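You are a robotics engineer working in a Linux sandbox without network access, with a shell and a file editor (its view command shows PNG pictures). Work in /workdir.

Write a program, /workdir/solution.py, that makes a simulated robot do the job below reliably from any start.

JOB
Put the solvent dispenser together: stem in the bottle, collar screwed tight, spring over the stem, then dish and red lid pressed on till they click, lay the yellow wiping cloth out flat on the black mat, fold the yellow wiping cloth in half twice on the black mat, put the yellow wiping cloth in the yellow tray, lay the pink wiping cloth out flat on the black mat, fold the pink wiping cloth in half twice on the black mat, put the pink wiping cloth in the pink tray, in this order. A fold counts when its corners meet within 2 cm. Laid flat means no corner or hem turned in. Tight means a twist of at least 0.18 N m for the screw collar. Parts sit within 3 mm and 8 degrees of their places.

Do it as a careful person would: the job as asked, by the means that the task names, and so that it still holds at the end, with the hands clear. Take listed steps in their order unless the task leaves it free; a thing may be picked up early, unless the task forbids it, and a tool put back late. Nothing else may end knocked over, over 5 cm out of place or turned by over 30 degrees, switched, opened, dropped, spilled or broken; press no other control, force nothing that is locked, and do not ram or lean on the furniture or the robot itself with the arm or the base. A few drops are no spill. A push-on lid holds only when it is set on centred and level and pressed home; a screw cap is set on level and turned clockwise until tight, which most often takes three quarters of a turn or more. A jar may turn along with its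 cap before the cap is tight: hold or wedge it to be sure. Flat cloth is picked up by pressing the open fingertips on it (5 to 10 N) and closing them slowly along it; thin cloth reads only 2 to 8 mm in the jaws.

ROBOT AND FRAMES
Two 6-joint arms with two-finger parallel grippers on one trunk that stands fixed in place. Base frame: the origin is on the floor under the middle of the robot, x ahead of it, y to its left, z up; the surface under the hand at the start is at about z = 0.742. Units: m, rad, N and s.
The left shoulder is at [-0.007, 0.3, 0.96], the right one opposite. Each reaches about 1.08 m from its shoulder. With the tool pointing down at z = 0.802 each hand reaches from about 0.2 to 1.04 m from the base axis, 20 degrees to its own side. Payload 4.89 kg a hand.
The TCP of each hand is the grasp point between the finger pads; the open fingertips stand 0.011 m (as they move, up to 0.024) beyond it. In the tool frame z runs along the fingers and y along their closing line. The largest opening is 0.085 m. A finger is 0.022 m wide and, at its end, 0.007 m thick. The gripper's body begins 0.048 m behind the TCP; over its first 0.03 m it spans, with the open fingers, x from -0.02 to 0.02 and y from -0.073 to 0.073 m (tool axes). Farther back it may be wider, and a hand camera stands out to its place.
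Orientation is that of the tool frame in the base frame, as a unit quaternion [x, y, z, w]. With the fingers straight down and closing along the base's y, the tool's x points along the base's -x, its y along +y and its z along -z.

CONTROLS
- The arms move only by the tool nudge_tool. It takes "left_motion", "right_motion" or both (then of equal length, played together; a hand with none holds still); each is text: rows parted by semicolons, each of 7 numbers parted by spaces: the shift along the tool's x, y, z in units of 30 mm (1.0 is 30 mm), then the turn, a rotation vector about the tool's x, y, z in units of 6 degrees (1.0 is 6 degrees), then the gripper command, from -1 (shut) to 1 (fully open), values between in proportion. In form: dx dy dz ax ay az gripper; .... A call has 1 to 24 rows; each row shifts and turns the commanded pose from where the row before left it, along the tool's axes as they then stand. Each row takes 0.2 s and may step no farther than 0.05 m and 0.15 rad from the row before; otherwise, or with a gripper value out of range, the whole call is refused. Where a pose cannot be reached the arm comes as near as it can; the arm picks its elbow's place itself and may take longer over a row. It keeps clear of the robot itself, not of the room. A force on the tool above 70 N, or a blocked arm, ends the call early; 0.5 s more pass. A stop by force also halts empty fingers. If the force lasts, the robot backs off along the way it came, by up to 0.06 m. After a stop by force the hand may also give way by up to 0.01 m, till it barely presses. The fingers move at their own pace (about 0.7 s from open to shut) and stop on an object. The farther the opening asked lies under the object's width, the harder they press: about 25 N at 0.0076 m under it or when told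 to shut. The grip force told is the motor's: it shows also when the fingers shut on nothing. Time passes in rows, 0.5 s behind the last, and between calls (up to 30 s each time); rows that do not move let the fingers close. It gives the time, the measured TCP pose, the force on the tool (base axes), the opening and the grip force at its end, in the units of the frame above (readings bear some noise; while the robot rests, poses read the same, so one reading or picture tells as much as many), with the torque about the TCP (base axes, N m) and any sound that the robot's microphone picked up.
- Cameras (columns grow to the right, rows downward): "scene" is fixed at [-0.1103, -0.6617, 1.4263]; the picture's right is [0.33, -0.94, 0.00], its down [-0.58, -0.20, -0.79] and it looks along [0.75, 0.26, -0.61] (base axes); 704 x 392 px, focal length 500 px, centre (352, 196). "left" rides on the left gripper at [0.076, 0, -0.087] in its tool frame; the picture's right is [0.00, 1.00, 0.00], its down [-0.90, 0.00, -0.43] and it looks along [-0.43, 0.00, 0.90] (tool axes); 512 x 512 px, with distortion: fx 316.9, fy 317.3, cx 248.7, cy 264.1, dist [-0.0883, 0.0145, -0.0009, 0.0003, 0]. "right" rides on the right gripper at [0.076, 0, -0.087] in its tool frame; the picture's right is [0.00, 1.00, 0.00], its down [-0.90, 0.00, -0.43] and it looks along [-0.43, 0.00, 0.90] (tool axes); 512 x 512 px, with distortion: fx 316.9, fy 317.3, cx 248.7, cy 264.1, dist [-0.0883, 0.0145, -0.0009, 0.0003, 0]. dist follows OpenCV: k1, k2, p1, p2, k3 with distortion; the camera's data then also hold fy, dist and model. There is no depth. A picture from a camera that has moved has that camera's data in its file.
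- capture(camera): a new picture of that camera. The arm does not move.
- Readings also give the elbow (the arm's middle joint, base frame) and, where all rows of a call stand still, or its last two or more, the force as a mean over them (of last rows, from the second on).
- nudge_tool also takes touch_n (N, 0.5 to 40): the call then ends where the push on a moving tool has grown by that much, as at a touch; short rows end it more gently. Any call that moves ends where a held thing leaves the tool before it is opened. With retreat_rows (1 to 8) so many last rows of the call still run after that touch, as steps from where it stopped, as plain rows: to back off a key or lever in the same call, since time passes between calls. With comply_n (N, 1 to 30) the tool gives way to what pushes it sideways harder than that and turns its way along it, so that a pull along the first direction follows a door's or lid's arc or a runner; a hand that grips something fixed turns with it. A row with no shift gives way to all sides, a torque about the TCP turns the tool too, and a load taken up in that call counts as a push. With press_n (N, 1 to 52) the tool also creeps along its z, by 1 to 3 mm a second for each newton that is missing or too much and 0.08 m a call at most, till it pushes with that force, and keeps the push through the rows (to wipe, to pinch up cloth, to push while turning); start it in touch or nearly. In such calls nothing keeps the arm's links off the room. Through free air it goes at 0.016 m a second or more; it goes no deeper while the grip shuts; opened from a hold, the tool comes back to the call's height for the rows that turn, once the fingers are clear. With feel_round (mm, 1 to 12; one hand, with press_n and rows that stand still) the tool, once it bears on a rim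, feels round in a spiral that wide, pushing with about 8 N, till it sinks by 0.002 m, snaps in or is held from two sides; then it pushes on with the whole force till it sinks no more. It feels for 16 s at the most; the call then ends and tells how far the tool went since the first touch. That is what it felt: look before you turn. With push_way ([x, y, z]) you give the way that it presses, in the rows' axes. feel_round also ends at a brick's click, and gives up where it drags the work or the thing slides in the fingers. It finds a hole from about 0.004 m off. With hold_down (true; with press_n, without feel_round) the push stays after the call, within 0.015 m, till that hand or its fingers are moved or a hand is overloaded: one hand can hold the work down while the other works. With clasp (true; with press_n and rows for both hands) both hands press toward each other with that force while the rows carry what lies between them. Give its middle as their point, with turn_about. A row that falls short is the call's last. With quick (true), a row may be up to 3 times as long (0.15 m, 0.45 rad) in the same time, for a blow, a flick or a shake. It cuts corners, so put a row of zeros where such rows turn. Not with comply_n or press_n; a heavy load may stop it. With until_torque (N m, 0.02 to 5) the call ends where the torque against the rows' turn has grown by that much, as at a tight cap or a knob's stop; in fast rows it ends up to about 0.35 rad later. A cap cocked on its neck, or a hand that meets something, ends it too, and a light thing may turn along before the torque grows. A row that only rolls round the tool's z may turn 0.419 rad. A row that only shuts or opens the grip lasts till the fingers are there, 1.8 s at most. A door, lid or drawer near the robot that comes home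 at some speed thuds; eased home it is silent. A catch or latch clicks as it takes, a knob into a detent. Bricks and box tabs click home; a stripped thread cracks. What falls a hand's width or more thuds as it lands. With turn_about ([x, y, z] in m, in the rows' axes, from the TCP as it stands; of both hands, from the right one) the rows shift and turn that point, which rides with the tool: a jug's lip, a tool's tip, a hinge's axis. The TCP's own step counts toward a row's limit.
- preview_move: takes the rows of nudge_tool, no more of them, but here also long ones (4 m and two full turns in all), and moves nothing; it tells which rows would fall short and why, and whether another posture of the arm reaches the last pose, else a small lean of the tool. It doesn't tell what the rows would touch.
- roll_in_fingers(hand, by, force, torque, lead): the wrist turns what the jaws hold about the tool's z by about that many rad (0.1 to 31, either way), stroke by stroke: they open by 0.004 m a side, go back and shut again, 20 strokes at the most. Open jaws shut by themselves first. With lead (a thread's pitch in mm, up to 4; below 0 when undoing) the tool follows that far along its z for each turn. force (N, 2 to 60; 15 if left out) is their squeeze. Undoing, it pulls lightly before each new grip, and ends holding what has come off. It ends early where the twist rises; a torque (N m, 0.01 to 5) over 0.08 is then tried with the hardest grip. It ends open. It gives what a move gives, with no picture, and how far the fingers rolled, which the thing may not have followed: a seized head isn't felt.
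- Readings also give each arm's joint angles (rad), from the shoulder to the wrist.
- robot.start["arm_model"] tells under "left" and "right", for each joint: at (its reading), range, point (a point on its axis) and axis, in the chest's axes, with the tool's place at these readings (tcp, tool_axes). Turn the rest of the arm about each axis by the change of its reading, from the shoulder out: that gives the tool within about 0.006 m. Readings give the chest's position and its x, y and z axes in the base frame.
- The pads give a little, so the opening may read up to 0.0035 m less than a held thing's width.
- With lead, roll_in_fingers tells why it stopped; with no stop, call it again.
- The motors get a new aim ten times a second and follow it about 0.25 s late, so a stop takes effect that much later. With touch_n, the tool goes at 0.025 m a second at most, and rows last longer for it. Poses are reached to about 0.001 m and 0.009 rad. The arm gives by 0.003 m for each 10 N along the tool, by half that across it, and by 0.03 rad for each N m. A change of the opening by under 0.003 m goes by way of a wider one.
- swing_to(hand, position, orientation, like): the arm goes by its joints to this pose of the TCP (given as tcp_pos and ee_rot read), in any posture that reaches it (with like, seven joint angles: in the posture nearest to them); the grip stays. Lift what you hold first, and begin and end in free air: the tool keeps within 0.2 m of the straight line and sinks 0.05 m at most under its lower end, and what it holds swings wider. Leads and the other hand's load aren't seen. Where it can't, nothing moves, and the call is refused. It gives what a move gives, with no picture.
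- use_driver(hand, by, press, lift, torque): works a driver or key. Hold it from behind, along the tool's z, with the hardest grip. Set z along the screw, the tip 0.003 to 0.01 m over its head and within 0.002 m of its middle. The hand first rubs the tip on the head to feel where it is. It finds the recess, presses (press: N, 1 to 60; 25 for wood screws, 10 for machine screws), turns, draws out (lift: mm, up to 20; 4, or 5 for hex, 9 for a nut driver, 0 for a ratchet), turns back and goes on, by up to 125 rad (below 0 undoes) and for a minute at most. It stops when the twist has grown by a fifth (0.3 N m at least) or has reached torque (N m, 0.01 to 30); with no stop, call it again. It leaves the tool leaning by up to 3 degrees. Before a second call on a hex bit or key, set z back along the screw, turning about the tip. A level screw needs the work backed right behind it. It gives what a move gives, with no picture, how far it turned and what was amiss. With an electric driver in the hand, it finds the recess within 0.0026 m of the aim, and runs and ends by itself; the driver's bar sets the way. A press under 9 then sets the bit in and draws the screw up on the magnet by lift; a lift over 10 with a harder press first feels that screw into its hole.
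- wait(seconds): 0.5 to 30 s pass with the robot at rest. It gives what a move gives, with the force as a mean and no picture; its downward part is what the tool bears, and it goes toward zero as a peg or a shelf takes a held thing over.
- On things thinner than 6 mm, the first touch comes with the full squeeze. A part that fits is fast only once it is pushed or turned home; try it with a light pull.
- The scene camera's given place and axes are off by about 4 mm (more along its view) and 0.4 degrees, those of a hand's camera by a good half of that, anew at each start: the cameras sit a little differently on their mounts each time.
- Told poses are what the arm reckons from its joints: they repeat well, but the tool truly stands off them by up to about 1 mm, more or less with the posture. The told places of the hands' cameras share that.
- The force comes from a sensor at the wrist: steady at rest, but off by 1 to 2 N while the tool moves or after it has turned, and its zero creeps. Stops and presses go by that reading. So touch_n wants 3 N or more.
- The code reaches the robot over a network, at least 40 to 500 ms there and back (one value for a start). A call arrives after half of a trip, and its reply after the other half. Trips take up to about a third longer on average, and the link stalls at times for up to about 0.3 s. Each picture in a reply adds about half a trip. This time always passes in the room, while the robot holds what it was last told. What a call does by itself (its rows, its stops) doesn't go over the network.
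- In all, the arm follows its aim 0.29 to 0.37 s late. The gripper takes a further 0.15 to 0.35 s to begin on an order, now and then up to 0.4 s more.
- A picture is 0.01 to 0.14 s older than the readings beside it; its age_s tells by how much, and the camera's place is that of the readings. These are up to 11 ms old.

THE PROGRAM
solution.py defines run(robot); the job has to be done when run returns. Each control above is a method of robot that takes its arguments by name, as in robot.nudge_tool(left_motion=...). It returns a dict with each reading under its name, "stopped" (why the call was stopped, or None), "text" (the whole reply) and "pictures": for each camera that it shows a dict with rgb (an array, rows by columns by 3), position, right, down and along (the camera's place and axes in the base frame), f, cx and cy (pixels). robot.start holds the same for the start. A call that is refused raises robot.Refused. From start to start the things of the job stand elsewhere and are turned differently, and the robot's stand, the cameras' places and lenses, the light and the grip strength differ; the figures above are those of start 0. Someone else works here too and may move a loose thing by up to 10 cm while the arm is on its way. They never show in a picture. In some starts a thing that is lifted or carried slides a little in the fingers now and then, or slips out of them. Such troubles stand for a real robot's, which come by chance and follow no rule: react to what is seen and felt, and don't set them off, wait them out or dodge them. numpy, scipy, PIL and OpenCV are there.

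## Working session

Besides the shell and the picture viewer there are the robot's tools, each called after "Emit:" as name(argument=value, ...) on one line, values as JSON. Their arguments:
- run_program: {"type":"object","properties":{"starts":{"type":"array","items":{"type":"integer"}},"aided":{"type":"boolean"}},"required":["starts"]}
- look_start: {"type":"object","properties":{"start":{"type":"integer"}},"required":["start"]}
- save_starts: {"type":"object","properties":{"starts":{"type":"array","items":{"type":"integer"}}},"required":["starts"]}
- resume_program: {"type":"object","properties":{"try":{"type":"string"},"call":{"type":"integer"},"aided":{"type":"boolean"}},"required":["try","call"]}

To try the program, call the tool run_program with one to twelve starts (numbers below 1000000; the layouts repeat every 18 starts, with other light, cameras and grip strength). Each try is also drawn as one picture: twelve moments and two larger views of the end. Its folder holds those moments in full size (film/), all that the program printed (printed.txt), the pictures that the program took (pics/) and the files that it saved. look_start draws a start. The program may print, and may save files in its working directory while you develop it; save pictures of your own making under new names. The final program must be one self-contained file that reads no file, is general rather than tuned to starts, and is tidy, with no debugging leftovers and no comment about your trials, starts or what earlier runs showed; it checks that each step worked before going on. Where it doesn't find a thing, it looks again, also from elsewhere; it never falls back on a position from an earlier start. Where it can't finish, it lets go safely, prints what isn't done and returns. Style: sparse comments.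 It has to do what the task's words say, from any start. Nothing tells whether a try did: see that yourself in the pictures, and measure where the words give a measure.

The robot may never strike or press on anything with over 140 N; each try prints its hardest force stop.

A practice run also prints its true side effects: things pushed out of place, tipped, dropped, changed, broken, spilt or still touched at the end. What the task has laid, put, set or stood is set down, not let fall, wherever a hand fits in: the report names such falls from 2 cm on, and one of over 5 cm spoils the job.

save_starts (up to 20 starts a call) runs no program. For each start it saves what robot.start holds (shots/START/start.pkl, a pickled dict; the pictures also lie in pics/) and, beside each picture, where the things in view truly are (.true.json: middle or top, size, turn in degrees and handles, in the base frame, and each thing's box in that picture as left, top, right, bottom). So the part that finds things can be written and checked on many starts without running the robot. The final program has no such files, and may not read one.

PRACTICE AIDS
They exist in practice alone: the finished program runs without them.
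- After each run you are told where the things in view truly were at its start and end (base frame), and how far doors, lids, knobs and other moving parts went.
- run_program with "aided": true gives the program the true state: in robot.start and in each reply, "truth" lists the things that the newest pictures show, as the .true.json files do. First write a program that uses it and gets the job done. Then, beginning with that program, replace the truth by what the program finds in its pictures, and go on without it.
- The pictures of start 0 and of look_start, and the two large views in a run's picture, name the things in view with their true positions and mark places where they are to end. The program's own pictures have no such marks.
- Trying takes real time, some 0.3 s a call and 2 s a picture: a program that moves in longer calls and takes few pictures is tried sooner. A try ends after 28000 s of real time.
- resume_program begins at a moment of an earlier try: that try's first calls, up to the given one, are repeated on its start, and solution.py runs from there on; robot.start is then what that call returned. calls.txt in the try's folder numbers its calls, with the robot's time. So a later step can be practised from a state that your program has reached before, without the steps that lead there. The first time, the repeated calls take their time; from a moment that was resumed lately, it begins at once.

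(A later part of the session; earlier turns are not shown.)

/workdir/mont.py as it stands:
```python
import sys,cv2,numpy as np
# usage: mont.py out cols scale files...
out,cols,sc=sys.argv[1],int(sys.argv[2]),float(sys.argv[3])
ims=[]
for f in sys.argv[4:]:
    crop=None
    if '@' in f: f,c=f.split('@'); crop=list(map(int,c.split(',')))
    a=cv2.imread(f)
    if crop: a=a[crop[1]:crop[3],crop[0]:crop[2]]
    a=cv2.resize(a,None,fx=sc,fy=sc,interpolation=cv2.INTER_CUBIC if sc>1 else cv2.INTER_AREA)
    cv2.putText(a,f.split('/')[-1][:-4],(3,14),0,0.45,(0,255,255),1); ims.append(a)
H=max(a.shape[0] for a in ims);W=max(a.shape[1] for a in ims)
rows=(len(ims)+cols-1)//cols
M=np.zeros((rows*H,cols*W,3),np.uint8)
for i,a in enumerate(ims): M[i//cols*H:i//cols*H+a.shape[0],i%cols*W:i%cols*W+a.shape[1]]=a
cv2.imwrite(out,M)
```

Emit:
run_program(starts=[162,180,198,216,139,157,175,193], aided=true)

```text
start 162: the program ran to its end; ended at 256 s after 118 calls; force stops 0; side effects: none; picture: runs/016_start162/film.png
truly, at the start (base frame, m): pump stem middle [0.967, -0.609, 0.751], turned 172.0 degrees; bronze spring middle [0.89, -0.495, 0.748], turned 4.0 degrees; screw collar middle [0.825, -0.502, 0.749], turned 12.0 degrees; steel dish middle [0.868, -0.578, 0.749], turned 90.0 degrees; red dust lid middle [0.947, -0.46, 0.748], turned 152.0 degrees; yellow wiping cloth middle [0.534, -0.106, 0.755], its own corners [[0.466, -0.011, 0.74], [0.477, -0.12, 0.741], [0.483, -0.166, 0.755], [0.662, -0.058, 0.741]], 33% lying open; black mat top [0.6, -0.435, 0.742], turned -90.0 degrees; yellow tray top [0.517, -0.729, 0.744], turned -86.0 degrees; pink wiping cloth middle [0.79, -0.099, 0.758], its own corners [[0.779, -0.095, 0.741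], [0.834, -0.173, 0.779], [0.75, -0.104, 0.774], [0.823, -0.014, 0.741]], 25% lying open; pink tray top [0.766, -0.727, 0.744], turned -90.0 degrees; brass thumb nut middle [0.545, 0.067, 0.748], turned -90.0 degrees; mist hood middle [0.545, 0.128, 0.765], turned -90.0 degrees; brass thumb nut middle [0.607, 0.067, 0.748], turned -90.0 degrees; mist hood middle [0.607, 0.128, 0.765], turned -90.0 degrees; mist hood middle [0.545, 0.19, 0.765], turned -90.0 degrees; mist hood middle [0.607, 0.19, 0.765], turned -90.0 degrees
truly, at the end (base frame, m): pump stem middle [0.967, -0.609, 0.751], turned 172.0 degrees; bronze spring middle [0.89, -0.495, 0.748], turned 4.0 degrees; screw collar middle [0.825, -0.502, 0.749], turned 12.0 degrees; steel dish middle [0.868, -0.578, 0.749], turned 90.0 degrees; red dust lid middle [0.947, -0.46, 0.748], turned 152.0 degrees; yellow wiping cloth middle [0.592, -0.45, 0.752], its own corners [[0.652, -0.379, 0.743], [0.659, -0.382, 0.743], [0.655, -0.383, 0.764], [0.63, -0.408, 0.743]], 25% lying open; black mat top [0.6, -0.435, 0.742], turned -90.0 degrees; yellow tray top [0.517, -0.729, 0.744], turned -86.0 degrees; pink wiping cloth middle [0.79, -0.099, 0.758], its own corners [[0.779, -0.095, 0.741], [0.834, -0.173, 0.779], [0.75, -0.104, 0.774], [0.823, -0.014, 0.741]], 25% lying open; pink tray top [0.766, -0.727, 0.744], turned -90.0 degrees; mist hood middle [0.545, 0.128, 0.765], turned -90.0 degrees; brass thumb nut middle [0.545, 0.067, 0.748], turned -90.0 degrees; brass thumb nut middle [0.607, 0.067, 0.748], turned -90.0 degrees; dispenser bottle middle [0.84, -0.435, 0.786], turned -90.0 degrees; yellow tray middle [0.517, -0.729, 0.755], turned -86.0 degrees; pink tray middle [0.766, -0.727, 0.755], turned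 -90.0 degrees

start 180: the program ran to its end; ended at 150 s after 87 calls; force stops 0; side effects: none; picture: runs/016_start180/film.png
truly, at the start (base frame, m): pump stem middle [0.967, -0.609, 0.751], turned 172.0 degrees; bronze spring middle [0.89, -0.495, 0.748], turned 4.0 degrees; screw collar middle [0.825, -0.502, 0.749], turned 12.0 degrees; steel dish middle [0.868, -0.578, 0.749], turned 90.0 degrees; red dust lid middle [0.947, -0.46, 0.748], turned 152.0 degrees; yellow wiping cloth middle [0.534, -0.106, 0.755], its own corners [[0.466, -0.011, 0.74], [0.477, -0.12, 0.741], [0.483, -0.166, 0.755], [0.662, -0.058, 0.741]], 33% lying open; black mat top [0.6, -0.435, 0.742], turned -90.0 degrees; yellow tray top [0.517, -0.729, 0.744], turned -86.0 degrees; pink wiping cloth middle [0.79, -0.099, 0.758], its own corners [[0.779, -0.095, 0.741], [0.834, -0.173, 0.779], [0.75, -0.104, 0.774], [0.823, -0.014, 0.741]], 25% lying open; pink tray top [0.766, -0.727, 0.744], turned -90.0 degrees; brass thumb nut middle [0.545, 0.067, 0.748], turned -90.0 degrees; brass thumb nut middle [0.607, 0.067, 0.748], turned -90.0 degrees; mist hood middle [0.545, 0.128, 0.765], turned -90.0 degrees; mist hood middle [0.607, 0.128, 0.765], turned -90.0 degrees; red link plug middle [0.67, 0.13, 0.752], turned -90.0 degrees; mist hood middle [0.545, 0.19, 0.765], turned -90.0 degrees
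truly, at the end (base frame, m): pump stem middle [0.967, -0.609, 0.751], turned 172.0 degrees; bronze spring middle [0.89, -0.495, 0.748], turned 4.0 degrees; screw collar middle [0.825, -0.502, 0.749], turned 12.0 degrees; steel dish middle [0.868, -0.578, 0.749], turned 90.0 degrees; red dust lid middle [0.947, -0.46, 0.748], turned 152.0 degrees; yellow wiping cloth middle [0.531, -0.108, 0.754], its own corners [[0.465, -0.011, 0.74], [0.477, -0.12, 0.741], [0.48, -0.157, 0.742], [0.662, -0.061, 0.741]], 32% lying open; black mat top [0.6, -0.435, 0.742], turned -90.0 degrees; yellow tray top [0.517, -0.729, 0.744], turned -86.0 degrees; pink wiping cloth middle [0.663, -0.41, 0.75], its own corners [[0.719, -0.516, 0.756], [0.709, -0.256, 0.745], [0.578, -0.439, 0.746], [0.651, -0.559, 0.748]], 46% lying open; pink tray top [0.766, -0.727, 0.744], turned -90.0 degrees; brass thumb nut middle [0.607, 0.067, 0.748], turned -90.0 degrees; dispenser bottle middle [0.84, -0.435, 0.786], turned -90.0 degrees; blue battery cell middle [0.75, 0.064, 0.753], turned -90.0 degrees; yellow tray middle [0.517, -0.729, 0.755], turned -86.0 degrees

start 198: the program ran to its end; ended at 144 s after 87 calls; force stops 0; side effects: none; picture: runs/016_start198/film.png
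truly, at the start (base frame, m): pump stem middle [0.967, -0.609, 0.751], turned 172.0 degrees; bronze spring middle [0.89, -0.495, 0.748], turned 4.0 degrees; screw collar middle [0.825, -0.502, 0.749], turned 12.0 degrees; steel dish middle [0.868, -0.578, 0.749], turned 90.0 degrees; red dust lid middle [0.947, -0.46, 0.748], turned 152.0 degrees; yellow wiping cloth middle [0.534, -0.106, 0.755], its own corners [[0.466, -0.011, 0.74], [0.477, -0.12, 0.741], [0.483, -0.166, 0.755], [0.662, -0.058, 0.741]], 33% lying open; black mat top [0.6, -0.435, 0.742], turned -90.0 degrees; yellow tray top [0.517, -0.729, 0.744], turned -86.0 degrees; pink wiping cloth middle [0.79, -0.099, 0.758], its own corners [[0.779, -0.095, 0.741], [0.834, -0.173, 0.779], [0.75, -0.104, 0.774], [0.823, -0.014, 0.741]], 25% lying open; pink tray top [0.766, -0.727, 0.744], turned -90.0 degrees; mist hood middle [0.545, 0.128, 0.765], turned -90.0 degrees; brass thumb nut middle [0.545, 0.067, 0.748], turned -90.0 degrees; mist hood middle [0.607, 0.128, 0.765], turned -90.0 degrees; brass thumb nut middle [0.607, 0.067, 0.748], turned -90.0 degrees; mist hood middle [0.545, 0.19, 0.765], turned -90.0 degrees; mist hood middle [0.607, 0.19, 0.765], turned -90.0 degrees
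truly, at the end (base frame, m): pump stem middle [0.967, -0.609, 0.751], turned 172.0 degrees; bronze spring middle [0.89, -0.495, 0.748], turned 4.0 degrees; screw collar middle [0.825, -0.502, 0.749], turned 12.0 degrees; steel dish middle [0.868, -0.578, 0.749], turned 90.0 degrees; red dust lid middle [0.947, -0.46, 0.748], turned 152.0 degrees; yellow wiping cloth middle [0.533, -0.107, 0.755], its own corners [[0.466, -0.011, 0.74], [0.477, -0.12, 0.741], [0.48, -0.161, 0.752], [0.655, -0.06, 0.762]], 31% lying open; black mat top [0.6, -0.435, 0.742], turned -90.0 degrees; yellow tray top [0.517, -0.729, 0.744], turned -86.0 degrees; pink wiping cloth middle [0.669, -0.394, 0.749], its own corners [[0.594, -0.474, 0.748], [0.657, -0.22, 0.741], [0.642, -0.427, 0.746], [0.677, -0.475, 0.744]], 43% lying open; pink tray top [0.766, -0.727, 0.744], turned -90.0 degrees; mist hood middle [0.545, 0.128, 0.765], turned -90.0 degrees; brass thumb nut middle [0.545, 0.067, 0.748], turned -90.0 degrees; mist hood middle [0.607, 0.128, 0.765], turned -90.0 degrees; mist hood middle [0.607, 0.19, 0.765], turned -90.0 degrees; brass thumb nut middle [0.607, 0.067, 0.748], turned -90.0 degrees; red link plug middle [0.67, 0.13, 0.752], turned -90.0 degrees

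start 216: the program ran to its end; ended at 146 s after 87 calls; force stops 0; side effects: none; picture: runs/016_start216/film.png
truly, at the start (base frame, m): pump stem middle [0.967, -0.609, 0.751], turned 172.0 degrees; bronze spring middle [0.89, -0.495, 0.748], turned 4.0 degrees; screw collar middle [0.825, -0.502, 0.749], turned 12.0 degrees; steel dish middle [0.868, -0.578, 0.749], turned 90.0 degrees; red dust lid middle [0.947, -0.46, 0.748], turned 152.0 degrees; yellow wiping cloth middle [0.534, -0.106, 0.755], its own corners [[0.466, -0.011, 0.74], [0.477, -0.12, 0.741], [0.483, -0.166, 0.755], [0.662, -0.058, 0.741]], 33% lying open; black mat top [0.6, -0.435, 0.742], turned -90.0 degrees; yellow tray top [0.517, -0.729, 0.744], turned -86.0 degrees; pink wiping cloth middle [0.79, -0.099, 0.758], its own corners [[0.779, -0.095, 0.741], [0.834, -0.173, 0.779], [0.75, -0.104, 0.774], [0.823, -0.014, 0.741]], 25% lying open; pink tray top [0.766, -0.727, 0.744], turned -90.0 degrees; brass thumb nut middle [0.545, 0.067, 0.748], turned -90.0 degrees; mist hood middle [0.545, 0.128, 0.765], turned -90.0 degrees; brass thumb nut middle [0.607, 0.067, 0.748], turned -90.0 degrees; mist hood middle [0.607, 0.128, 0.765], turned -90.0 degrees; mist hood middle [0.545, 0.19, 0.765], turned -90.0 degrees; red link plug middle [0.67, 0.13, 0.752], turned -90.0 degrees
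truly, at the end (base frame, m): pump stem middle [0.967, -0.609, 0.751], turned 172.0 degrees; bronze spring middle [0.89, -0.495, 0.748], turned 4.0 degrees; screw collar middle [0.825, -0.502, 0.749], turned 12.0 degrees; steel dish middle [0.868, -0.578, 0.749], turned 90.0 degrees; red dust lid middle [0.947, -0.46, 0.748], turned 152.0 degrees; yellow wiping cloth middle [0.534, -0.107, 0.755], its own corners [[0.465, -0.011, 0.74], [0.477, -0.12, 0.741], [0.481, -0.163, 0.752], [0.662, -0.059, 0.741]], 33% lying open; black mat top [0.6, -0.435, 0.742], turned -90.0 degrees; yellow tray top [0.517, -0.729, 0.744], turned -86.0 degrees; pink wiping cloth middle [0.681, -0.388, 0.755], its own corners [[0.683, -0.249, 0.741], [0.699, -0.279, 0.743], [0.728, -0.524, 0.743], [0.74, -0.395, 0.761]], 31% lying open; pink tray top [0.766, -0.727, 0.744], turned -90.0 degrees; brass thumb nut middle [0.545, 0.067, 0.748], turned -90.0 degrees; brass thumb nut middle [0.607, 0.067, 0.748], turned -90.0 degrees; dispenser bottle middle [0.84, -0.435, 0.786], turned -90.0 degrees; yellow tray middle [0.517, -0.729, 0.755], turned -86.0 degrees

start 139: the program ran to its end; ended at 160 s after 90 calls; force stops 0; side effects: wk pink is still touched; picture: runs/016_start139/film.png
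truly, at the start (base frame, m): pump stem middle [0.886, -0.233, 0.751], turned 169.0 degrees; bronze spring middle [0.777, -0.287, 0.748], turned -23.0 degrees; screw collar middle [0.829, -0.593, 0.749], turned -56.0 degrees; steel dish middle [0.874, -0.338, 0.749], turned 174.0 degrees; red dust lid middle [0.926, -0.456, 0.748], turned 153.0 degrees; yellow wiping cloth middle [0.513, -0.213, 0.756], its own corners [[0.465, -0.128, 0.746], [0.452, -0.229, 0.741], [0.46, -0.273, 0.749], [0.643, -0.163, 0.741]], 34% lying open; black mat top [0.55, -0.485, 0.742], turned -90.0 degrees; yellow tray top [0.485, -0.771, 0.744], turned -93.0 degrees; pink wiping cloth middle [0.765, -0.183, 0.762], its own corners [[0.783, -0.186, 0.746], [0.797, -0.268, 0.764], [0.741, -0.188, 0.799], [0.791, -0.073, 0.741]], 27% lying open; pink tray top [0.731, -0.778, 0.744], turned -83.0 degrees; brass thumb nut middle [0.557, 0.017, 0.748], turned -90.0 degrees; mist hood middle [0.557, 0.078, 0.765], turned -90.0 degrees; brass thumb nut middle [0.495, 0.017, 0.748], turned -90.0 degrees; mist hood middle [0.495, 0.078, 0.765], turned -90.0 degrees; red link plug middle [0.62, 0.08, 0.752], turned -90.0 degrees; blue battery cell middle [0.7, 0.014, 0.753], turned -90.0 degrees
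truly, at the end (base frame, m): pump stem middle [0.886, -0.233, 0.751], turned 169.0 degrees; bronze spring middle [0.777, -0.287, 0.748], turned -23.0 degrees; screw collar middle [0.829, -0.593, 0.749], turned -56.0 degrees; steel dish middle [0.874, -0.338, 0.749], turned 174.0 degrees; red dust lid middle [0.926, -0.456, 0.748], turned 153.0 degrees; yellow wiping cloth middle [0.513, -0.214, 0.753], its own corners [[0.465, -0.128, 0.747], [0.452, -0.228, 0.741], [0.461, -0.282, 0.741], [0.645, -0.165, 0.741]], 35% lying open; black mat top [0.55, -0.485, 0.742], turned -90.0 degrees; yellow tray top [0.485, -0.771, 0.744], turned -93.0 degrees; pink wiping cloth middle [0.605, -0.431, 0.751], its own corners [[0.654, -0.334, 0.745], [0.605, -0.364, 0.743], [0.643, -0.605, 0.75], [0.448, -0.47, 0.744]], 54% lying open; pink tray top [0.731, -0.778, 0.744], turned -83.0 degrees; dispenser bottle middle [0.79, -0.485, 0.786], turned -90.0 degrees; yellow tray middle [0.485, -0.771, 0.755], turned -93.0 degrees; brass thumb nut middle [0.557, 0.017, 0.748], turned -90.0 degrees; brass thumb nut middle [0.495, 0.017, 0.748], turned -90.0 degrees; blue battery cell middle [0.7, 0.014, 0.753], turned -90.0 degrees; mist hood middle [0.557, 0.078, 0.765], turned -90.0 degrees

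start 157: the program ran to its end; ended at 171 s after 85 calls; force stops 0; side effects: none; picture: runs/016_start157/film.png
truly, at the start (base frame, m): pump stem middle [0.885, -0.234, 0.751], turned 169.0 degrees; bronze spring middle [0.777, -0.288, 0.748], turned -23.0 degrees; screw collar middle [0.829, -0.594, 0.749], turned -56.0 degrees; steel dish middle [0.874, -0.338, 0.749], turned 174.0 degrees; red dust lid middle [0.926, -0.457, 0.748], turned 153.0 degrees; yellow wiping cloth middle [0.513, -0.213, 0.756], its own corners [[0.465, -0.128, 0.746], [0.452, -0.229, 0.741], [0.46, -0.273, 0.749], [0.643, -0.163, 0.741]], 34% lying open; black mat top [0.55, -0.485, 0.742], turned -90.0 degrees; yellow tray top [0.484, -0.771, 0.744], turned -93.0 degrees; pink wiping cloth middle [0.765, -0.183, 0.762], its own corners [[0.783, -0.186, 0.746], [0.797, -0.268, 0.764], [0.741, -0.188, 0.799], [0.791, -0.073, 0.741]], 27% lying open; pink tray top [0.731, -0.778, 0.744], turned -83.0 degrees; brass thumb nut middle [0.557, 0.017, 0.748], turned -90.0 degrees; mist hood middle [0.557, 0.078, 0.765], turned -90.0 degrees; brass thumb nut middle [0.495, 0.017, 0.748], turned -90.0 degrees; mist hood middle [0.495, 0.078, 0.765], turned -90.0 degrees; red link plug middle [0.62, 0.08, 0.752], turned -90.0 degrees; blue battery cell middle [0.7, 0.014, 0.753], turned -90.0 degrees
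truly, at the end (base frame, m): pump stem middle [0.885, -0.234, 0.751], turned 169.0 degrees; bronze spring middle [0.777, -0.288, 0.748], turned -23.0 degrees; screw collar middle [0.829, -0.594, 0.749], turned -56.0 degrees; steel dish middle [0.874, -0.338, 0.749], turned 174.0 degrees; red dust lid middle [0.926, -0.457, 0.748], turned 153.0 degrees; yellow wiping cloth middle [0.509, -0.543, 0.755], its own corners [[0.425, -0.543, 0.745], [0.401, -0.487, 0.744], [0.502, -0.624, 0.743], [0.6, -0.6, 0.746]], 35% lying open; black mat top [0.55, -0.485, 0.742], turned -90.0 degrees; yellow tray top [0.484, -0.771, 0.744], turned -93.0 degrees; pink wiping cloth middle [0.63, -0.461, 0.754], its own corners [[0.656, -0.526, 0.749], [0.673, -0.299, 0.741], [0.67, -0.546, 0.754], [0.65, -0.537, 0.763]], 28% lying open; pink tray top [0.731, -0.778, 0.744], turned -83.0 degrees; mist hood middle [0.495, 0.14, 0.765], turned -90.0 degrees; mist hood middle [0.495, 0.078, 0.765], turned -90.0 degrees; mist hood middle [0.557, 0.078, 0.765], turned -90.0 degrees; brass thumb nut middle [0.557, 0.017, 0.748], turned -90.0 degrees; red link plug middle [0.62, 0.08, 0.752], turned -90.0 degrees; blue battery cell middle [0.7, 0.106, 0.753], turned 90.0 degrees

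start 175: the program ran to its end; ended at 169 s after 104 calls; force stops 0; side effects: none; picture: runs/016_start175/film.png
truly, at the start (base frame, m): pump stem middle [0.886, -0.233, 0.751], turned 169.0 degrees; bronze spring middle [0.777, -0.287, 0.748], turned -23.0 degrees; screw collar middle [0.829, -0.593, 0.749], turned -56.0 degrees; steel dish middle [0.874, -0.338, 0.749], turned 174.0 degrees; red dust lid middle [0.926, -0.456, 0.748], turned 153.0 degrees; yellow wiping cloth middle [0.513, -0.213, 0.756], its own corners [[0.465, -0.128, 0.746], [0.452, -0.229, 0.741], [0.46, -0.273, 0.749], [0.643, -0.163, 0.741]], 34% lying open; black mat top [0.55, -0.485, 0.742], turned -90.0 degrees; yellow tray top [0.485, -0.771, 0.744], turned -93.0 degrees; pink wiping cloth middle [0.765, -0.183, 0.762], its own corners [[0.783, -0.186, 0.746], [0.797, -0.268, 0.764], [0.741, -0.188, 0.799], [0.791, -0.073, 0.741]], 27% lying open; pink tray top [0.731, -0.778, 0.744], turned -83.0 degrees; brass thumb nut middle [0.557, 0.017, 0.748], turned -90.0 degrees; mist hood middle [0.557, 0.078, 0.765], turned -90.0 degrees; brass thumb nut middle [0.495, 0.017, 0.748], turned -90.0 degrees; mist hood middle [0.495, 0.078, 0.765], turned -90.0 degrees; red link plug middle [0.62, 0.08, 0.752], turned -90.0 degrees; blue battery cell middle [0.7, 0.014, 0.753], turned -90.0 degrees
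truly, at the end (base frame, m): pump stem middle [0.886, -0.233, 0.751], turned 169.0 degrees; bronze spring middle [0.777, -0.287, 0.748], turned -23.0 degrees; screw collar middle [0.829, -0.593, 0.749], turned -56.0 degrees; steel dish middle [0.874, -0.338, 0.749], turned 174.0 degrees; red dust lid middle [0.926, -0.456, 0.748], turned 153.0 degrees; yellow wiping cloth middle [0.629, -0.466, 0.753], its own corners [[0.596, -0.569, 0.743], [0.623, -0.528, 0.743], [0.671, -0.284, 0.741], [0.649, -0.533, 0.744]], 32% lying open; black mat top [0.55, -0.485, 0.742], turned -90.0 degrees; yellow tray top [0.485, -0.771, 0.744], turned -93.0 degrees; pink wiping cloth middle [0.765, -0.183, 0.762], its own corners [[0.783, -0.186, 0.746], [0.797, -0.268, 0.764], [0.741, -0.188, 0.799], [0.791, -0.073, 0.741]], 27% lying open; pink tray top [0.731, -0.778, 0.744], turned -83.0 degrees; mist hood middle [0.495, 0.14, 0.765], turned -90.0 degrees; mist hood middle [0.495, 0.078, 0.765], turned -90.0 degrees; mist hood middle [0.557, 0.14, 0.765], turned -90.0 degrees; mist hood middle [0.557, 0.078, 0.765], turned -90.0 degrees; brass thumb nut middle [0.495, 0.017, 0.748], turned -90.0 degrees; brass thumb nut middle [0.557, 0.017, 0.748], turned -90.0 degrees

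start 193: the program ran to its end; ended at 169 s after 88 calls; force stops 0; side effects: none; picture: runs/016_start193/film.png
truly, at the start (base frame, m): pump stem middle [0.886, -0.233, 0.751], turned 169.0 degrees; bronze spring middle [0.777, -0.287, 0.748], turned -23.0 degrees; screw collar middle [0.829, -0.593, 0.749], turned -56.0 degrees; steel dish middle [0.874, -0.338, 0.749], turned 174.0 degrees; red dust lid middle [0.926, -0.456, 0.748], turned 153.0 degrees; yellow wiping cloth middle [0.513, -0.213, 0.756], its own corners [[0.465, -0.128, 0.746], [0.452, -0.229, 0.741], [0.46, -0.273, 0.749], [0.643, -0.163, 0.741]], 34% lying open; black mat top [0.55, -0.485, 0.742], turned -90.0 degrees; yellow tray top [0.485, -0.771, 0.744], turned -93.0 degrees; pink wiping cloth middle [0.765, -0.183, 0.762], its own corners [[0.783, -0.186, 0.746], [0.797, -0.268, 0.764], [0.741, -0.188, 0.799], [0.791, -0.073, 0.741]], 27% lying open; pink tray top [0.731, -0.778, 0.744], turned -83.0 degrees; brass thumb nut middle [0.495, 0.017, 0.748], turned -90.0 degrees; mist hood middle [0.495, 0.078, 0.765], turned -90.0 degrees; brass thumb nut middle [0.557, 0.017, 0.748], turned -90.0 degrees; mist hood middle [0.557, 0.078, 0.765], turned -90.0 degrees; mist hood middle [0.495, 0.14, 0.765], turned -90.0 degrees; mist hood middle [0.557, 0.14, 0.765], turned -90.0 degrees
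truly, at the end (base frame, m): pump stem middle [0.886, -0.233, 0.751], turned 169.0 degrees; bronze spring middle [0.777, -0.287, 0.748], turned -23.0 degrees; screw collar middle [0.829, -0.593, 0.749], turned -56.0 degrees; steel dish middle [0.874, -0.338, 0.749], turned 174.0 degrees; red dust lid middle [0.926, -0.456, 0.748], turned 153.0 degrees; yellow wiping cloth middle [0.635, -0.492, 0.752], its own corners [[0.649, -0.575, 0.743], [0.529, -0.456, 0.757], [0.6, -0.382, 0.743], [0.638, -0.603, 0.743]], 33% lying open; black mat top [0.55, -0.485, 0.742], turned -90.0 degrees; yellow tray top [0.485, -0.771, 0.744], turned -93.0 degrees; pink wiping cloth middle [0.765, -0.183, 0.762], its own corners [[0.783, -0.186, 0.746], [0.797, -0.268, 0.764], [0.741, -0.188, 0.799], [0.791, -0.073, 0.741]], 27% lying open; pink tray top [0.731, -0.778, 0.744], turned -83.0 degrees; mist hood middle [0.495, 0.078, 0.765], turned -90.0 degrees; mist hood middle [0.557, 0.078, 0.765], turned -90.0 degrees; brass thumb nut middle [0.495, 0.017, 0.748], turned -90.0 degrees; brass thumb nut middle [0.557, 0.017, 0.748], turned -90.0 degrees; red link plug middle [0.62, 0.08, 0.752], turned -90.0 degrees; blue battery cell middle [0.7, 0.06, 0.753], turned 90.0 degrees
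```

```bash
cd /workdir; cut -c1-200 runs/016_start162/log.txt | grep -v "^  H"; ls runs/016_start162; python3 mont.py tmp/a.png 4 0.6 runs/016_start162/v*_{lay1,lay2,lay3,fold1,fold2,hang}.png
```

```text
var 0 yellow
  T heap [[0.466, -0.011, 0.74], [0.477, -0.12, 0.741], [0.483, -0.166, 0.755], [0.662, -0.058, 0.741]] 0.33 0.786 
pinch 16.2 [0.4725, -0.0486, 0.7655] yaw -0.76 F [-1.6, 0.1, 7.9] Tz -0.03 gap 0.004  
pinched 17.3 [0.4724, -0.0486, 0.7752] yaw -0.76 F [-0.2, -0.3, -0.5] Tz 0.01 gap 0.004  
take left low 0.93 len 0.1876 w 0.3813 yaw -0.1997 goal [0.498, -0.0597, 0.9569]
took 42.9 [0.4981, -0.0593, 0.9569] yaw -0.94 F [-1.7, -2.1, 4.0] Tz 0.4 gap 0.0016  
take right low 0.9452 len 0.3114 w 0.4151 yaw 0.4146 goal [0.4243, -0.2318, 1.0151]
took 71.0 [0.4243, -0.2324, 1.0147] yaw 1.20 F [0.3, 0.3, 5.5] Tz -0.05 gap 0.0  
take right low 0.9532 len 0.3027 w 0.4125 yaw 0.4146 goal [0.4266, -0.2288, 1.0231]
took 92.1 [0.4264, -0.2285, 1.0228] yaw 1.20 F [0.4, 0.2, 5.4] Tz -0.04 gap 0.0  
take right low 0.9495 len 0.3062 w 0.4151 yaw 0.4146 goal [0.4243, -0.2318, 1.0193]
took 113.0 [0.4246, -0.2324, 1.0188] yaw 1.21 F [0.4, 0.5, 5.4] Tz -0.05 gap 0.0  
stretch 119.7 [0.6443, -0.116, 1.0796] yaw -1.10 F [0.1, 0.1, 0.1] Tz -0.01 gap 0.0012  
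stretch 119.7 [0.645, -0.5155, 1.0797] yaw 1.10 F [-0.1, -0.3, -0.2] Tz 0.01 gap 0.0852  
span 0.3712
laid 123.6 [0.4531, -0.1574, 0.7707] yaw -1.10 F [0.1, 0.1, 0.2] Tz -0.01 gap 0.0012  
laid 123.6 [0.4532, -0.5525, 0.7709] yaw 1.10 F [0.0, -0.5, 0.2] Tz 0.04 gap 0.0852  
  T lay1 [[0.591, -0.156, 0.741], [0.612, -0.257, 0.75], [0.524, -0.177, 0.744], [0.71, -0.179, 0.741]] 0.26 0.791 
pinch 140.6 [0.6713, -0.1841, 0.7697] yaw 0.17 F [-1.6, 2.2, 7.8] Tz -0.07 gap 0.004  
pinched 141.8 [0.6712, -0.1853, 0.7785] yaw 0.16 F [-0.1, -0.3, -0.3] Tz -0.04 gap 0.004  
stretch 149.1 [0.4976, -0.2442, 1.0711] yaw -1.40 F [0.2, -2.3, 0.3] Tz -0.01 gap 0.0012 STOP the force on the tool chang 
stretch 149.1 [0.5005, -0.4954, 1.0751] yaw -1.32 F [-0.3, 1.9, -0.3] Tz 0.03 gap 0.004 STOP the force on the tool chang 
span 0.2353
laid 153.2 [0.6975, -0.2672, 0.771] yaw -1.40 F [-0.1, -1.0, 1.4] Tz 0.0 gap 0.0012  
laid 153.2 [0.7017, -0.5122, 0.7761] yaw -1.33 F [-2.4, 0.8, 4.5] Tz 0.01 gap 0.004  
  T lay2 [[0.571, -0.567, 0.753], [0.529, -0.31, 0.751], [0.641, -0.317, 0.743], [0.692, -0.551, 0.744]] 0.59 0.781 
pinch 172.9 [0.5641, -0.3267, 0.7675] yaw -1.45 F [-0.8, -0.6, 6.6] Tz -0.01 gap 0.0028  
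pinch 180.4 [0.592, -0.5417, 0.7678] yaw 1.70 F [0.9, 1.5, 7.5] Tz -0.02 gap 0.0028  
pinched 181.6 [0.5633, -0.3263, 0.7758] yaw -1.45 F [-0.1, 0.2, -0.3] Tz -0.02 gap 0.0028  
pinched 181.6 [0.5911, -0.5417, 0.777] yaw 1.70 F [0.4, 0.3, 0.1] Tz 0.0 gap 0.0028  
laid 188.4 [0.5043, -0.3076, 0.7742] yaw -1.57 F [0.1, -0.7, 0.2] Tz -0.01 gap 0.0028  
laid 188.4 [0.5047, -0.5242, 0.774] yaw 1.57 F [0.4, 0.3, -0.5] Tz 0.01 gap 0.0028  
  T lay3 [[0.485, -0.551, 0.743], [0.483, -0.288, 0.743], [0.717, -0.261, 0.749], [0.738, -0.527, 0.744]] 0.86 0.768 
pinch 211.6 [0.5966, -0.2935, 0.7678] yaw -1.48 F [1.5, -0.2, 7.0] Tz -0.01 gap 0.0032  
pinch 219.4 [0.6156, -0.5143, 0.7677] yaw 1.66 F [0.7, -0.6, 6.7] Tz 0.02 gap 0.0028  
pinched 220.5 [0.5963, -0.2932, 0.7758] yaw -1.48 F [0.0, 0.3, -0.5] Tz -0.02 gap 0.0028  
pinched 220.5 [0.6151, -0.5138, 0.7756] yaw 1.66 F [-0.6, 0.0, -0.1] Tz -0.01 gap 0.0028  
  S hang [[0.604, -0.545, 0.758], [0.598, -0.277, 0.757], [0.616, -0.275, 0.784], [0.608, -0.535, 0.783]] 0.12 0.905
laid 226.1 [0.5303, -0.3047, 0.7736] yaw -1.57 F [0.2, 0.0, -0.3] Tz -0.03 gap 0.0028  
laid 226.1 [0.5296, -0.5252, 0.7739] yaw 1.57 F [-0.1, 0.2, -0.1] Tz 0.04 gap 0.0028  
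  T fold1 [[0.656, -0.56, 0.754], [0.662, -0.282, 0.743], [0.635, -0.279, 0.752], [0.634, -0.551, 0.747]] 0.52 0.767 
pinch 244.0 [0.5906, -0.4172, 0.768] yaw 0.00 F [0.4, -0.6, 7.7] Tz -0.03 gap 0.008  
pinched 245.1 [0.5895, -0.4169, 0.7769] yaw 0.00 F [0.2, 0.3, -0.6] Tz -0.03 gap 0.0076  
  S hang [[0.645, -0.425, 0.753], [0.639, -0.416, 0.754], [0.622, -0.401, 0.769], [0.635, -0.451, 0.78]] 0.1 0.907
laid 250.4 [0.5899, -0.4867, 0.7737] yaw 0.00 F [0.1, 0.4, 1.0] Tz -0.01 gap 0.0076  
  T fold2 [[0.652, -0.379, 0.743], [0.659, -0.382, 0.743], [0.655, -0.383, 0.764], [0.63, -0.408, 0.743]] 0.25 0.776 
calls.txt
film
film.png
log.txt
pics
printed.txt
s01_heap.json
s01_heap.png
s23_lay1.json
s23_lay1.png
s25_lay2.json
s25_lay2.png
s27_lay3.json
s27_lay3.png
s30_fold1.json
s30_fold1.png
s33_fold2.json
s33_fold2.png
solution.py
trace.txt
v02_heap.png
v03_h.png
v04_h.png
v05_h.png
v06_h.png
v07_pre.png
v08_h.png
v09_h.png
v10_h.png
v11_h.png
v12_pre.png
v13_h.png
v14_h.png
v15_h.png
v16_h.png
v17_pre.png
v18_h.png
v19_h.png
v20_h.png
v21_h.png
v22_pre.png
v24_lay1.png
v26_lay2.png
v28_lay3.png
v29_hang.png
v31_fold1.png
v32_hang.png
v34_fold2.png
```

View /workdir/tmp/a.png

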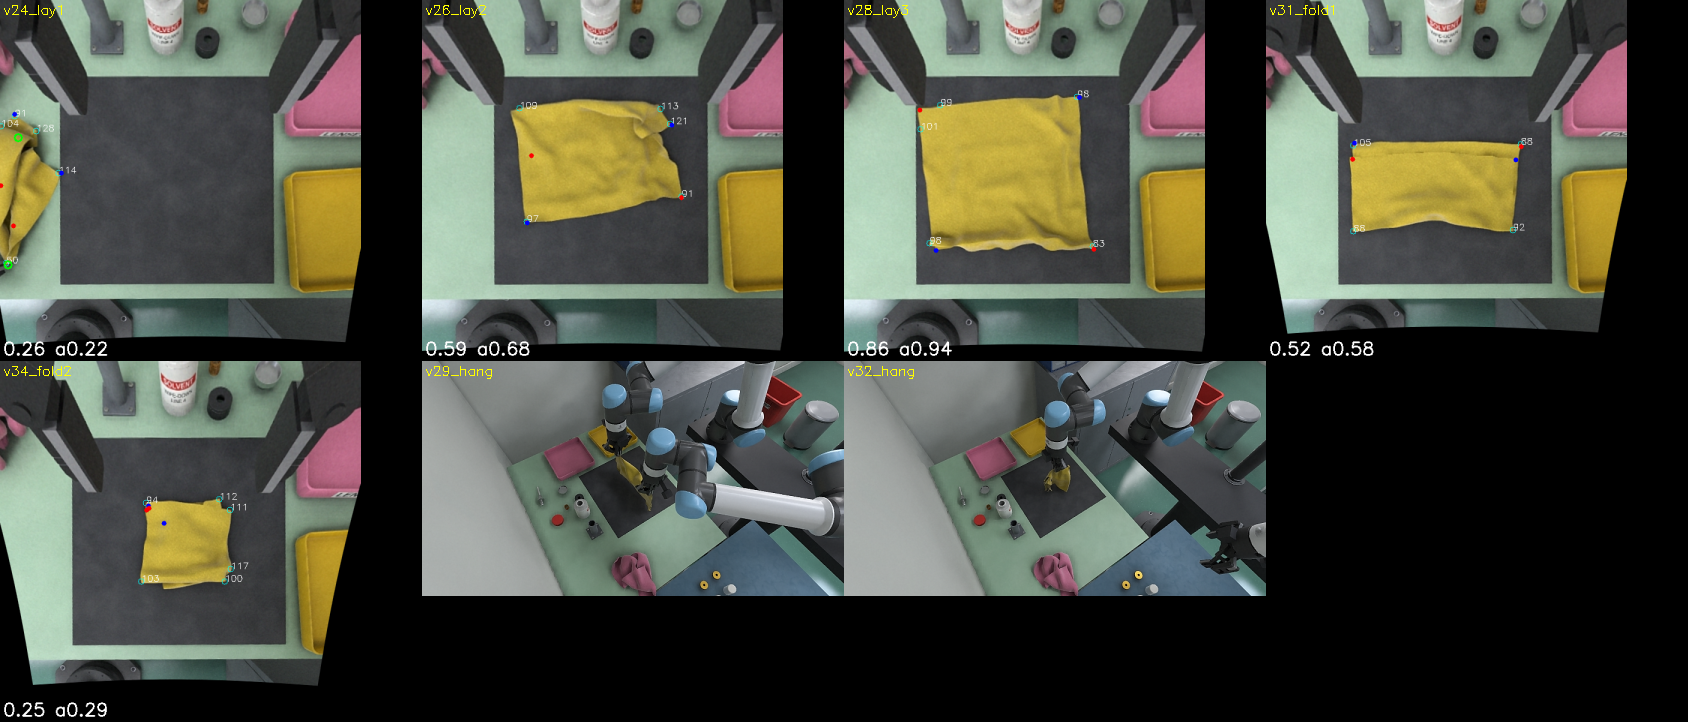

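```bash
cd /workdir; for r in runs/016_*; do echo == $r; grep -E "^(var|take|took|pinched|TROU|span)" $r/log.txt | cut -c1-110; done; python3 mont.py tmp/a.png 5 0.62 runs/016_start162/v0[3-9]*.png runs/016_start162/v1[0-2]*.png runs/016_start180/v0[3-9]*.png runs/016_start180/v1[0-2]*.png; cut -c1-150 runs/016_start162/trace.txt | sed -n 1,22p
```

```text
== runs/016_start139
var 3 pink
pinched 15.9 [0.7786, -0.0918, 0.7739] yaw -1.52 F [0.3, -0.1, -0.8] Tz -0.01 gap 0.002  
take left low 0.9393 len 0.2694 w 0.382 yaw -0.2333 goal [0.5073, -0.0604, 0.9662]
took 41.6 [0.5068, -0.0606, 0.9658] yaw -0.95 F [1.6, 2.3, 3.8] Tz -0.19 gap 0.0032  
take right low 0.9391 len 0.2182 w 0.4103 yaw -1.1665 goal [0.4254, -0.226, 1.009]
took 69.4 [0.425, -0.2263, 1.0085] yaw 1.20 F [-1.9, 1.3, 0.4] Tz -0.32 gap 0.0  
take right low 0.9349 len 0.2219 w 0.4004 yaw -1.1933 goal [0.4259, -0.2221, 1.0048]
took 85.8 [0.426, -0.2218, 1.0041] yaw 1.20 F [-2.3, 1.7, 1.0] Tz -0.42 gap 0.0  
take right low 0.9338 len 0.2231 w 0.387 yaw -1.2238 goal [0.4299, -0.2149, 1.0037]
took 102.5 [0.4302, -0.215, 1.003] yaw 1.20 F [-2.7, 1.1, 0.3] Tz -0.44 gap 0.0  
span 0.3445
pinched 128.5 [0.5984, -0.3189, 0.7778] yaw -0.85 F [-1.6, -0.3, 0.7] Tz 0.0 gap 0.0088  
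span 0.2261
pinched 160.4 [0.5829, -0.3029, 0.7749] yaw -2.12 F [0.2, 0.3, -0.6] Tz -0.02 gap 0.0  
pinched 160.4 [0.4798, -0.4692, 0.7772] yaw 1.02 F [0.1, 0.2, -1.0] Tz -0.03 gap 0.0023  
TROUBLE no edge
== runs/016_start157
var 3 pink
pinched 23.2 [0.7795, -0.0951, 0.7753] yaw -1.51 F [-0.7, -1.1, 0.4] Tz -0.02 gap 0.0024  
take left low 0.9279 len 0.2391 w 0.3607 yaw -0.1025 goal [0.5164, -0.0476, 0.9548]
took 52.8 [0.5159, -0.047, 0.9552] yaw -0.96 F [-1.2, -1.3, 0.9] Tz 0.21 gap 0.0068  
take right low 0.96 len 0.2962 w 0.399 yaw -1.1771 goal [0.4246, -0.2192, 1.0299]
took 81.0 [0.425, -0.2189, 1.0296] yaw 1.20 F [-3.8, -3.5, -3.7] Tz -0.26 gap 0.0  
take right low 0.9605 len 0.2961 w 0.4036 yaw -1.1654 goal [0.4263, -0.2202, 1.0304]
took 101.7 [0.4263, -0.2207, 1.0301] yaw 1.20 F [-4.5, -3.8, -2.7] Tz -0.35 gap 0.0  
take right low 0.9612 len 0.2964 w 0.3995 yaw -1.1867 goal [0.4263, -0.2203, 1.031]
took 123.1 [0.4269, -0.2203, 1.0314] yaw 1.21 F [-4.0, -3.8, -3.1] Tz -0.28 gap 0.0  
span 0.3555
pinched 151.2 [0.6114, -0.2218, 0.7788] yaw 0.40 F [-0.6, -0.3, -0.3] Tz 0.0 gap 0.0048  
span 0.2175
== runs/016_start162
var 0 yellow
pinched 17.3 [0.4724, -0.0486, 0.7752] yaw -0.76 F [-0.2, -0.3, -0.5] Tz 0.01 gap 0.004  
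take left low 0.93 len 0.1876 w 0.3813 yaw -0.1997 goal [0.498, -0.0597, 0.9569]
took 42.9 [0.4981, -0.0593, 0.9569] yaw -0.94 F [-1.7, -2.1, 4.0] Tz 0.4 gap 0.0016  
take right low 0.9452 len 0.3114 w 0.4151 yaw 0.4146 goal [0.4243, -0.2318, 1.0151]
took 71.0 [0.4243, -0.2324, 1.0147] yaw 1.20 F [0.3, 0.3, 5.5] Tz -0.05 gap 0.0  
take right low 0.9532 len 0.3027 w 0.4125 yaw 0.4146 goal [0.4266, -0.2288, 1.0231]
took 92.1 [0.4264, -0.2285, 1.0228] yaw 1.20 F [0.4, 0.2, 5.4] Tz -0.04 gap 0.0  
take right low 0.9495 len 0.3062 w 0.4151 yaw 0.4146 goal [0.4243, -0.2318, 1.0193]
took 113.0 [0.4246, -0.2324, 1.0188] yaw 1.21 F [0.4, 0.5, 5.4] Tz -0.05 gap 0.0  
span 0.3712
pinched 141.8 [0.6712, -0.1853, 0.7785] yaw 0.16 F [-0.1, -0.3, -0.3] Tz -0.04 gap 0.004  
span 0.2353
pinched 181.6 [0.5633, -0.3263, 0.7758] yaw -1.45 F [-0.1, 0.2, -0.3] Tz -0.02 gap 0.0028  
pinched 181.6 [0.5911, -0.5417, 0.777] yaw 1.70 F [0.4, 0.3, 0.1] Tz 0.0 gap 0.0028  
pinched 220.5 [0.5963, -0.2932, 0.7758] yaw -1.48 F [0.0, 0.3, -0.5] Tz -0.02 gap 0.0028  
pinched 220.5 [0.6151, -0.5138, 0.7756] yaw 1.66 F [-0.6, 0.0, -0.1] Tz -0.01 gap 0.0028  
pinched 245.1 [0.5895, -0.4169, 0.7769] yaw 0.00 F [0.2, 0.3, -0.6] Tz -0.03 gap 0.0076  
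== runs/016_start175
var 0 yellow
pinched 18.5 [0.46, -0.1622, 0.7764] yaw -0.60 F [0.7, 0.3, -0.5] Tz -0.01 gap 0.0037  
take left low 0.9325 len 0.2318 w 0.3293 yaw -0.2508 goal [0.4818, -0.0376, 0.9593]
took 41.0 [0.4817, -0.0375, 0.9603] yaw -0.95 F [-0.3, 5.8, -2.2] Tz -0.53 gap 0.0  
take left low 0.9416 len 0.2508 w 0.2646 yaw 2.5842 goal [0.4991, -0.0638, 0.9685]
took 61.0 [0.4985, -0.0643, 0.9674] yaw -0.94 F [-0.2, 6.2, -1.7] Tz -0.57 gap 0.0021  
take right low 0.9136 len 0.2545 w 0.3446 yaw -1.3994 goal [0.4328, -0.1982, 0.9835]
took 88.3 [0.4318, -0.1983, 0.9843] yaw 1.20 F [5.5, 0.1, 2.2] Tz 0.63 gap 0.0  
take right low 0.9381 len 0.2567 w 0.3965 yaw -1.2079 goal [0.4218, -0.2232, 1.008]
took 107.6 [0.4225, -0.2236, 1.008] yaw 1.21 F [5.7, 0.2, 2.4] Tz 0.67 gap 0.0  
take right low 0.9341 len 0.2599 w 0.3989 yaw -1.2023 goal [0.4233, -0.2234, 1.004]
took 125.8 [0.4233, -0.2242, 1.0039] yaw 1.21 F [5.5, 0.6, 2.7] Tz 0.59 gap 0.0  
span 0.3439
pinched 150.6 [0.605, -0.2455, 0.7781] yaw 0.58 F [0.0, -0.2, -0.3] Tz -0.05 gap 0.0039  
span 0.203
== runs/016_start180
var 1 pink
pinched 14.7 [0.8017, -0.0163, 0.7771] yaw 0.36 F [0.4, -0.2, -0.4] Tz -0.03 gap 0.0036  
take left low 0.9273 len 0.1964 w 0.339 yaw 1.2694 goal [0.488, -0.0331, 0.9542]
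took 38.1 [0.488, -0.0332, 0.9543] yaw -0.96 F [-4.5, -5.9, 6.9] Tz 1.02 gap 0.0017  
take right low 0.9359 len 0.261 w 0.4033 yaw 0.4267 goal [0.422, -0.2258, 1.0058]
took 62.6 [0.4219, -0.2268, 1.0062] yaw 1.19 F [1.4, 1.8, 2.5] Tz 0.0 gap 0.0  
take right low 0.9349 len 0.2616 w 0.3983 yaw 0.3956 goal [0.418, -0.2259, 1.0047]
took 81.5 [0.4183, -0.2259, 1.0041] yaw 1.19 F [2.2, 2.6, 3.3] Tz 0.07 gap 0.0  
take right low 0.9331 len 0.2634 w 0.4007 yaw 0.4174 goal [0.4209, -0.2259, 1.0029]
took 100.2 [0.4206, -0.2268, 1.0027] yaw 1.20 F [2.1, 2.3, 2.7] Tz 0.08 gap 0.0  
span 0.3436
pinched 130.9 [0.6296, -0.1827, 0.7782] yaw 0.83 F [-1.1, 1.1, 0.0] Tz -0.01 gap 0.004  
span 0.1738
== runs/016_start193
var 2 yellow
pinched 19.6 [0.4575, -0.1645, 0.7758] yaw -0.62 F [0.0, -0.4, -0.6] Tz -0.04 gap 0.0048  
take left low 0.932 len 0.2354 w 0.3789 yaw -0.2403 goal [0.4996, -0.051, 0.9589]
took 45.8 [0.4985, -0.051, 0.9586] yaw -0.96 F [-2.2, 1.3, -0.4] Tz 0.07 gap 0.0015  
take right low 0.9302 len 0.2894 w 0.3961 yaw 0.4066 goal [0.4193, -0.2254, 1.0001]
took 73.5 [0.419, -0.2252, 0.9998] yaw 1.19 F [4.0, -4.2, 2.3] Tz 0.6 gap 0.0  
take right low 0.926 len 0.2937 w 0.3434 yaw 0.5916 goal [0.4529, -0.2323, 0.9958]
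took 93.9 [0.4529, -0.2325, 0.9957] yaw 1.20 F [4.1, -4.1, 2.1] Tz 0.63 gap 0.0  
take right low 0.9244 len 0.2956 w 0.3454 yaw -2.4898 goal [0.413, -0.1654, 0.9943]
took 120.0 [0.4126, -0.1647, 0.9936] yaw 1.21 F [3.8, -4.0, 2.1] Tz 0.59 gap 0.0  
span 0.3433
pinched 149.1 [0.6189, -0.2321, 0.7778] yaw 0.84 F [-0.9, -0.2, -0.6] Tz -0.05 gap 0.0044  
span 0.2177
== runs/016_start198
var 1 pink
pinched 18.6 [0.799, -0.0176, 0.777] yaw 0.33 F [-0.2, -0.2, -0.2] Tz 0.0 gap 0.0047  
take left low 0.9301 len 0.1578 w 0.3296 yaw 1.0851 goal [0.5084, -0.0121, 0.957]
took 41.0 [0.5081, -0.0117, 0.9571] yaw -0.95 F [0.9, -2.1, 1.8] Tz 0.09 gap 0.0021  
take right low 0.9278 len 0.2633 w 0.3907 yaw 0.4179 goal [0.4198, -0.2211, 0.9977]
took 63.9 [0.4197, -0.2215, 0.9976] yaw 1.20 F [-4.7, 0.9, -1.3] Tz -0.78 gap 0.0  
take right low 0.9292 len 0.2618 w 0.395 yaw 0.4088 goal [0.4193, -0.2243, 0.999]
took 81.5 [0.4194, -0.2244, 0.9986] yaw 1.20 F [-4.7, 1.2, -0.9] Tz -0.79 gap 0.0  
take right low 0.9307 len 0.2599 w 0.3949 yaw 0.4137 goal [0.4196, -0.2239, 1.0006]
took 99.0 [0.4193, -0.2239, 1.0004] yaw 1.20 F [-4.7, 0.8, -0.9] Tz -0.79 gap 0.0  
span 0.3444
pinched 124.5 [0.65, -0.1819, 0.7746] yaw 0.81 F [-0.4, 0.0, -0.2] Tz 0.0 gap 0.0029  
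span 0.2252
== runs/016_start216
var 1 pink
pinched 18.1 [0.7952, -0.017, 0.7772] yaw 0.36 F [0.6, 0.2, -0.1] Tz -0.04 gap 0.0035  
take left low 0.9311 len 0.217 w 0.3393 yaw 1.1732 goal [0.4804, -0.0459, 0.958]
took 39.8 [0.4799, -0.0466, 0.9587] yaw -0.95 F [-2.4, -3.0, -0.1] Tz 0.54 gap 0.0029  
take right low 0.9417 len 0.1797 w 0.4126 yaw 0.411 goal [0.4231, -0.231, 1.0116]
took 62.9 [0.4236, -0.2315, 1.0117] yaw 1.22 F [-4.6, -2.0, -4.8] Tz -0.51 gap 0.0  
take right low 0.9413 len 0.1803 w 0.4126 yaw 0.411 goal [0.4231, -0.231, 1.0112]
took 80.1 [0.4229, -0.231, 1.012] yaw 1.21 F [-4.7, -1.4, -5.1] Tz -0.56 gap 0.0  
take right low 0.9409 len 0.1803 w 0.4151 yaw 0.4146 goal [0.4243, -0.2318, 1.0108]
took 97.5 [0.425, -0.2318, 1.0111] yaw 1.21 F [-4.5, -2.0, -5.0] Tz -0.52 gap 0.0  
span 0.3446
pinched 126.4 [0.6257, -0.2112, 0.776] yaw 0.42 F [0.1, -0.2, -0.3] Tz -0.05 gap 0.0026  
span 0.1861
2.6 l n9 [0.42, 0.1198, 1.0004] [-1.1, 0.31, -0.0] F [-3.2, -5.0, 3.6] Tz 0.24 gap 0.0852 0.1   
6.1 r n8 [0.5308, -0.1366, 1.0201] [-0.0, -0.15, -0.0] F [0.0, 0.4, 0.0] Tz -0.02 gap 0.0852 0.1   
9.2 r n8 [0.4738, -0.0484, 0.7946] [-0.76, -0.0, 0.0] F [1.0, 1.5, -1.1] Tz 0.01 gap 0.0504 0.0   
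12.2 r n3 [0.4724, -0.0488, 0.7636] [-0.76, -0.0, 0.0] F [0.4, -0.2, 0.7] Tz -0.03 gap 0.0504 0.2 {'touch_n': 8}  
16.2 r n4 [0.4725, -0.0486, 0.7655] [-0.76, -0.0, 0.0] F [-1.6, 0.1, 7.9] Tz -0.03 gap 0.004 39.4 {'press_n': 7}  
17.3 r n1 [0.4724, -0.0486, 0.7752] [-0.76, -0.0, 0.0] F [-0.2, -0.3, -0.5] Tz 0.01 gap 0.004 39.8   
20.9 r n13 [0.5006, -0.0398, 1.2701] [-1.2, 0.0, -0.0] F [0.4, 0.6, -1.8] Tz 0.07 gap 0.004 40.3   
23.0 l n7 [0.3885, 0.1279, 0.9621] [-0.98, 0.97, 0.0] F [-1.9, -3.1, 4.1] Tz 0.42 gap 0.0852 0.1   ['left hand out of reach, approached as far as the 
23.0 r n7 [0.5002, -0.0397, 1.2701] [-1.2, -0.0, 0.0] F [0.4, 0.5, -1.7] Tz 0.03 gap 0.004 39.9   ['left hand out of reach, approached as far as the a
24.7 l n2 [0.388, 0.1284, 0.962] [-0.99, 0.97, 0.0] F [-2.2, -3.0, 3.8] Tz 0.45 gap 0.0852 0.0   ['left hand out of reach, approached as far as the ar
24.7 r n2 [0.5002, -0.0393, 1.2307] [-1.2, -0.0, 0.0] F [0.6, 0.4, -1.6] Tz 0.04 gap 0.004 40.0   ['left hand out of reach, approached as far as the a
26.4 l n2 [0.3879, 0.1284, 0.962] [-0.99, 0.97, 0.0] F [-2.4, -3.1, 3.9] Tz 0.47 gap 0.0852 0.0   ['left hand out of reach, approached as far as the a
26.4 r n2 [0.4995, -0.0402, 1.186] [-1.2, 0.0, -0.0] F [-0.2, 0.2, -1.0] Tz 0.05 gap 0.004 40.5   ['left hand out of reach, approached as far as the a
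29.3 r n7 [0.5, -0.0394, 1.1416] [-0.4, -0.0, 0.0] F [-0.1, 0.2, 0.6] Tz -0.09 gap 0.004 40.0   
32.2 r n7 [0.5002, -0.0405, 1.1415] [0.4, -0.0, 0.0] F [-0.7, -0.9, 2.2] Tz -0.1 gap 0.0036 39.7   
35.1 r n7 [0.4995, -0.0399, 1.1413] [1.2, 0.0, 0.0] F [-1.2, -1.3, 3.4] Tz -0.1 gap 0.0036 40.0   
37.9 l n5 [0.4282, 0.0374, 0.9566] [-0.96, 1.18, 0.0] F [-2.0, -2.5, 3.9] Tz 0.46 gap 0.0852 0.0   
37.9 r n5 [0.4996, -0.04, 1.1413] [-0.2, 0.01, 0.0] F [-0.2, -0.4, 0.2] Tz 0.05 gap 0.0036 40.0   
40.1 l n4 [0.4979, -0.0595, 0.9568] [-0.94, 1.18, -0.01] F [-1.8, -1.9, 4.1] Tz 0.4 gap 0.0852 0.1   
42.9 l n1 [0.4981, -0.0593, 0.9569] [-0.94, 1.18, -0.0] F [-1.7, -2.1, 4.0] Tz 0.4 gap 0.0016 39.6   
46.2 l n12 [0.4921, 0.0516, 1.1696] [-1.1, 0.6, -0.0] F [-2.1, -6.2, 4.3] Tz 0.41 gap 0.0012 40.3   
46.2 r n12 [0.4942, -0.1311, 1.1704] [1.09, 0.6, 0.0] F [-0.5, -0.2, 4.5] Tz -0.15 gap 0.0036 39.4   
```

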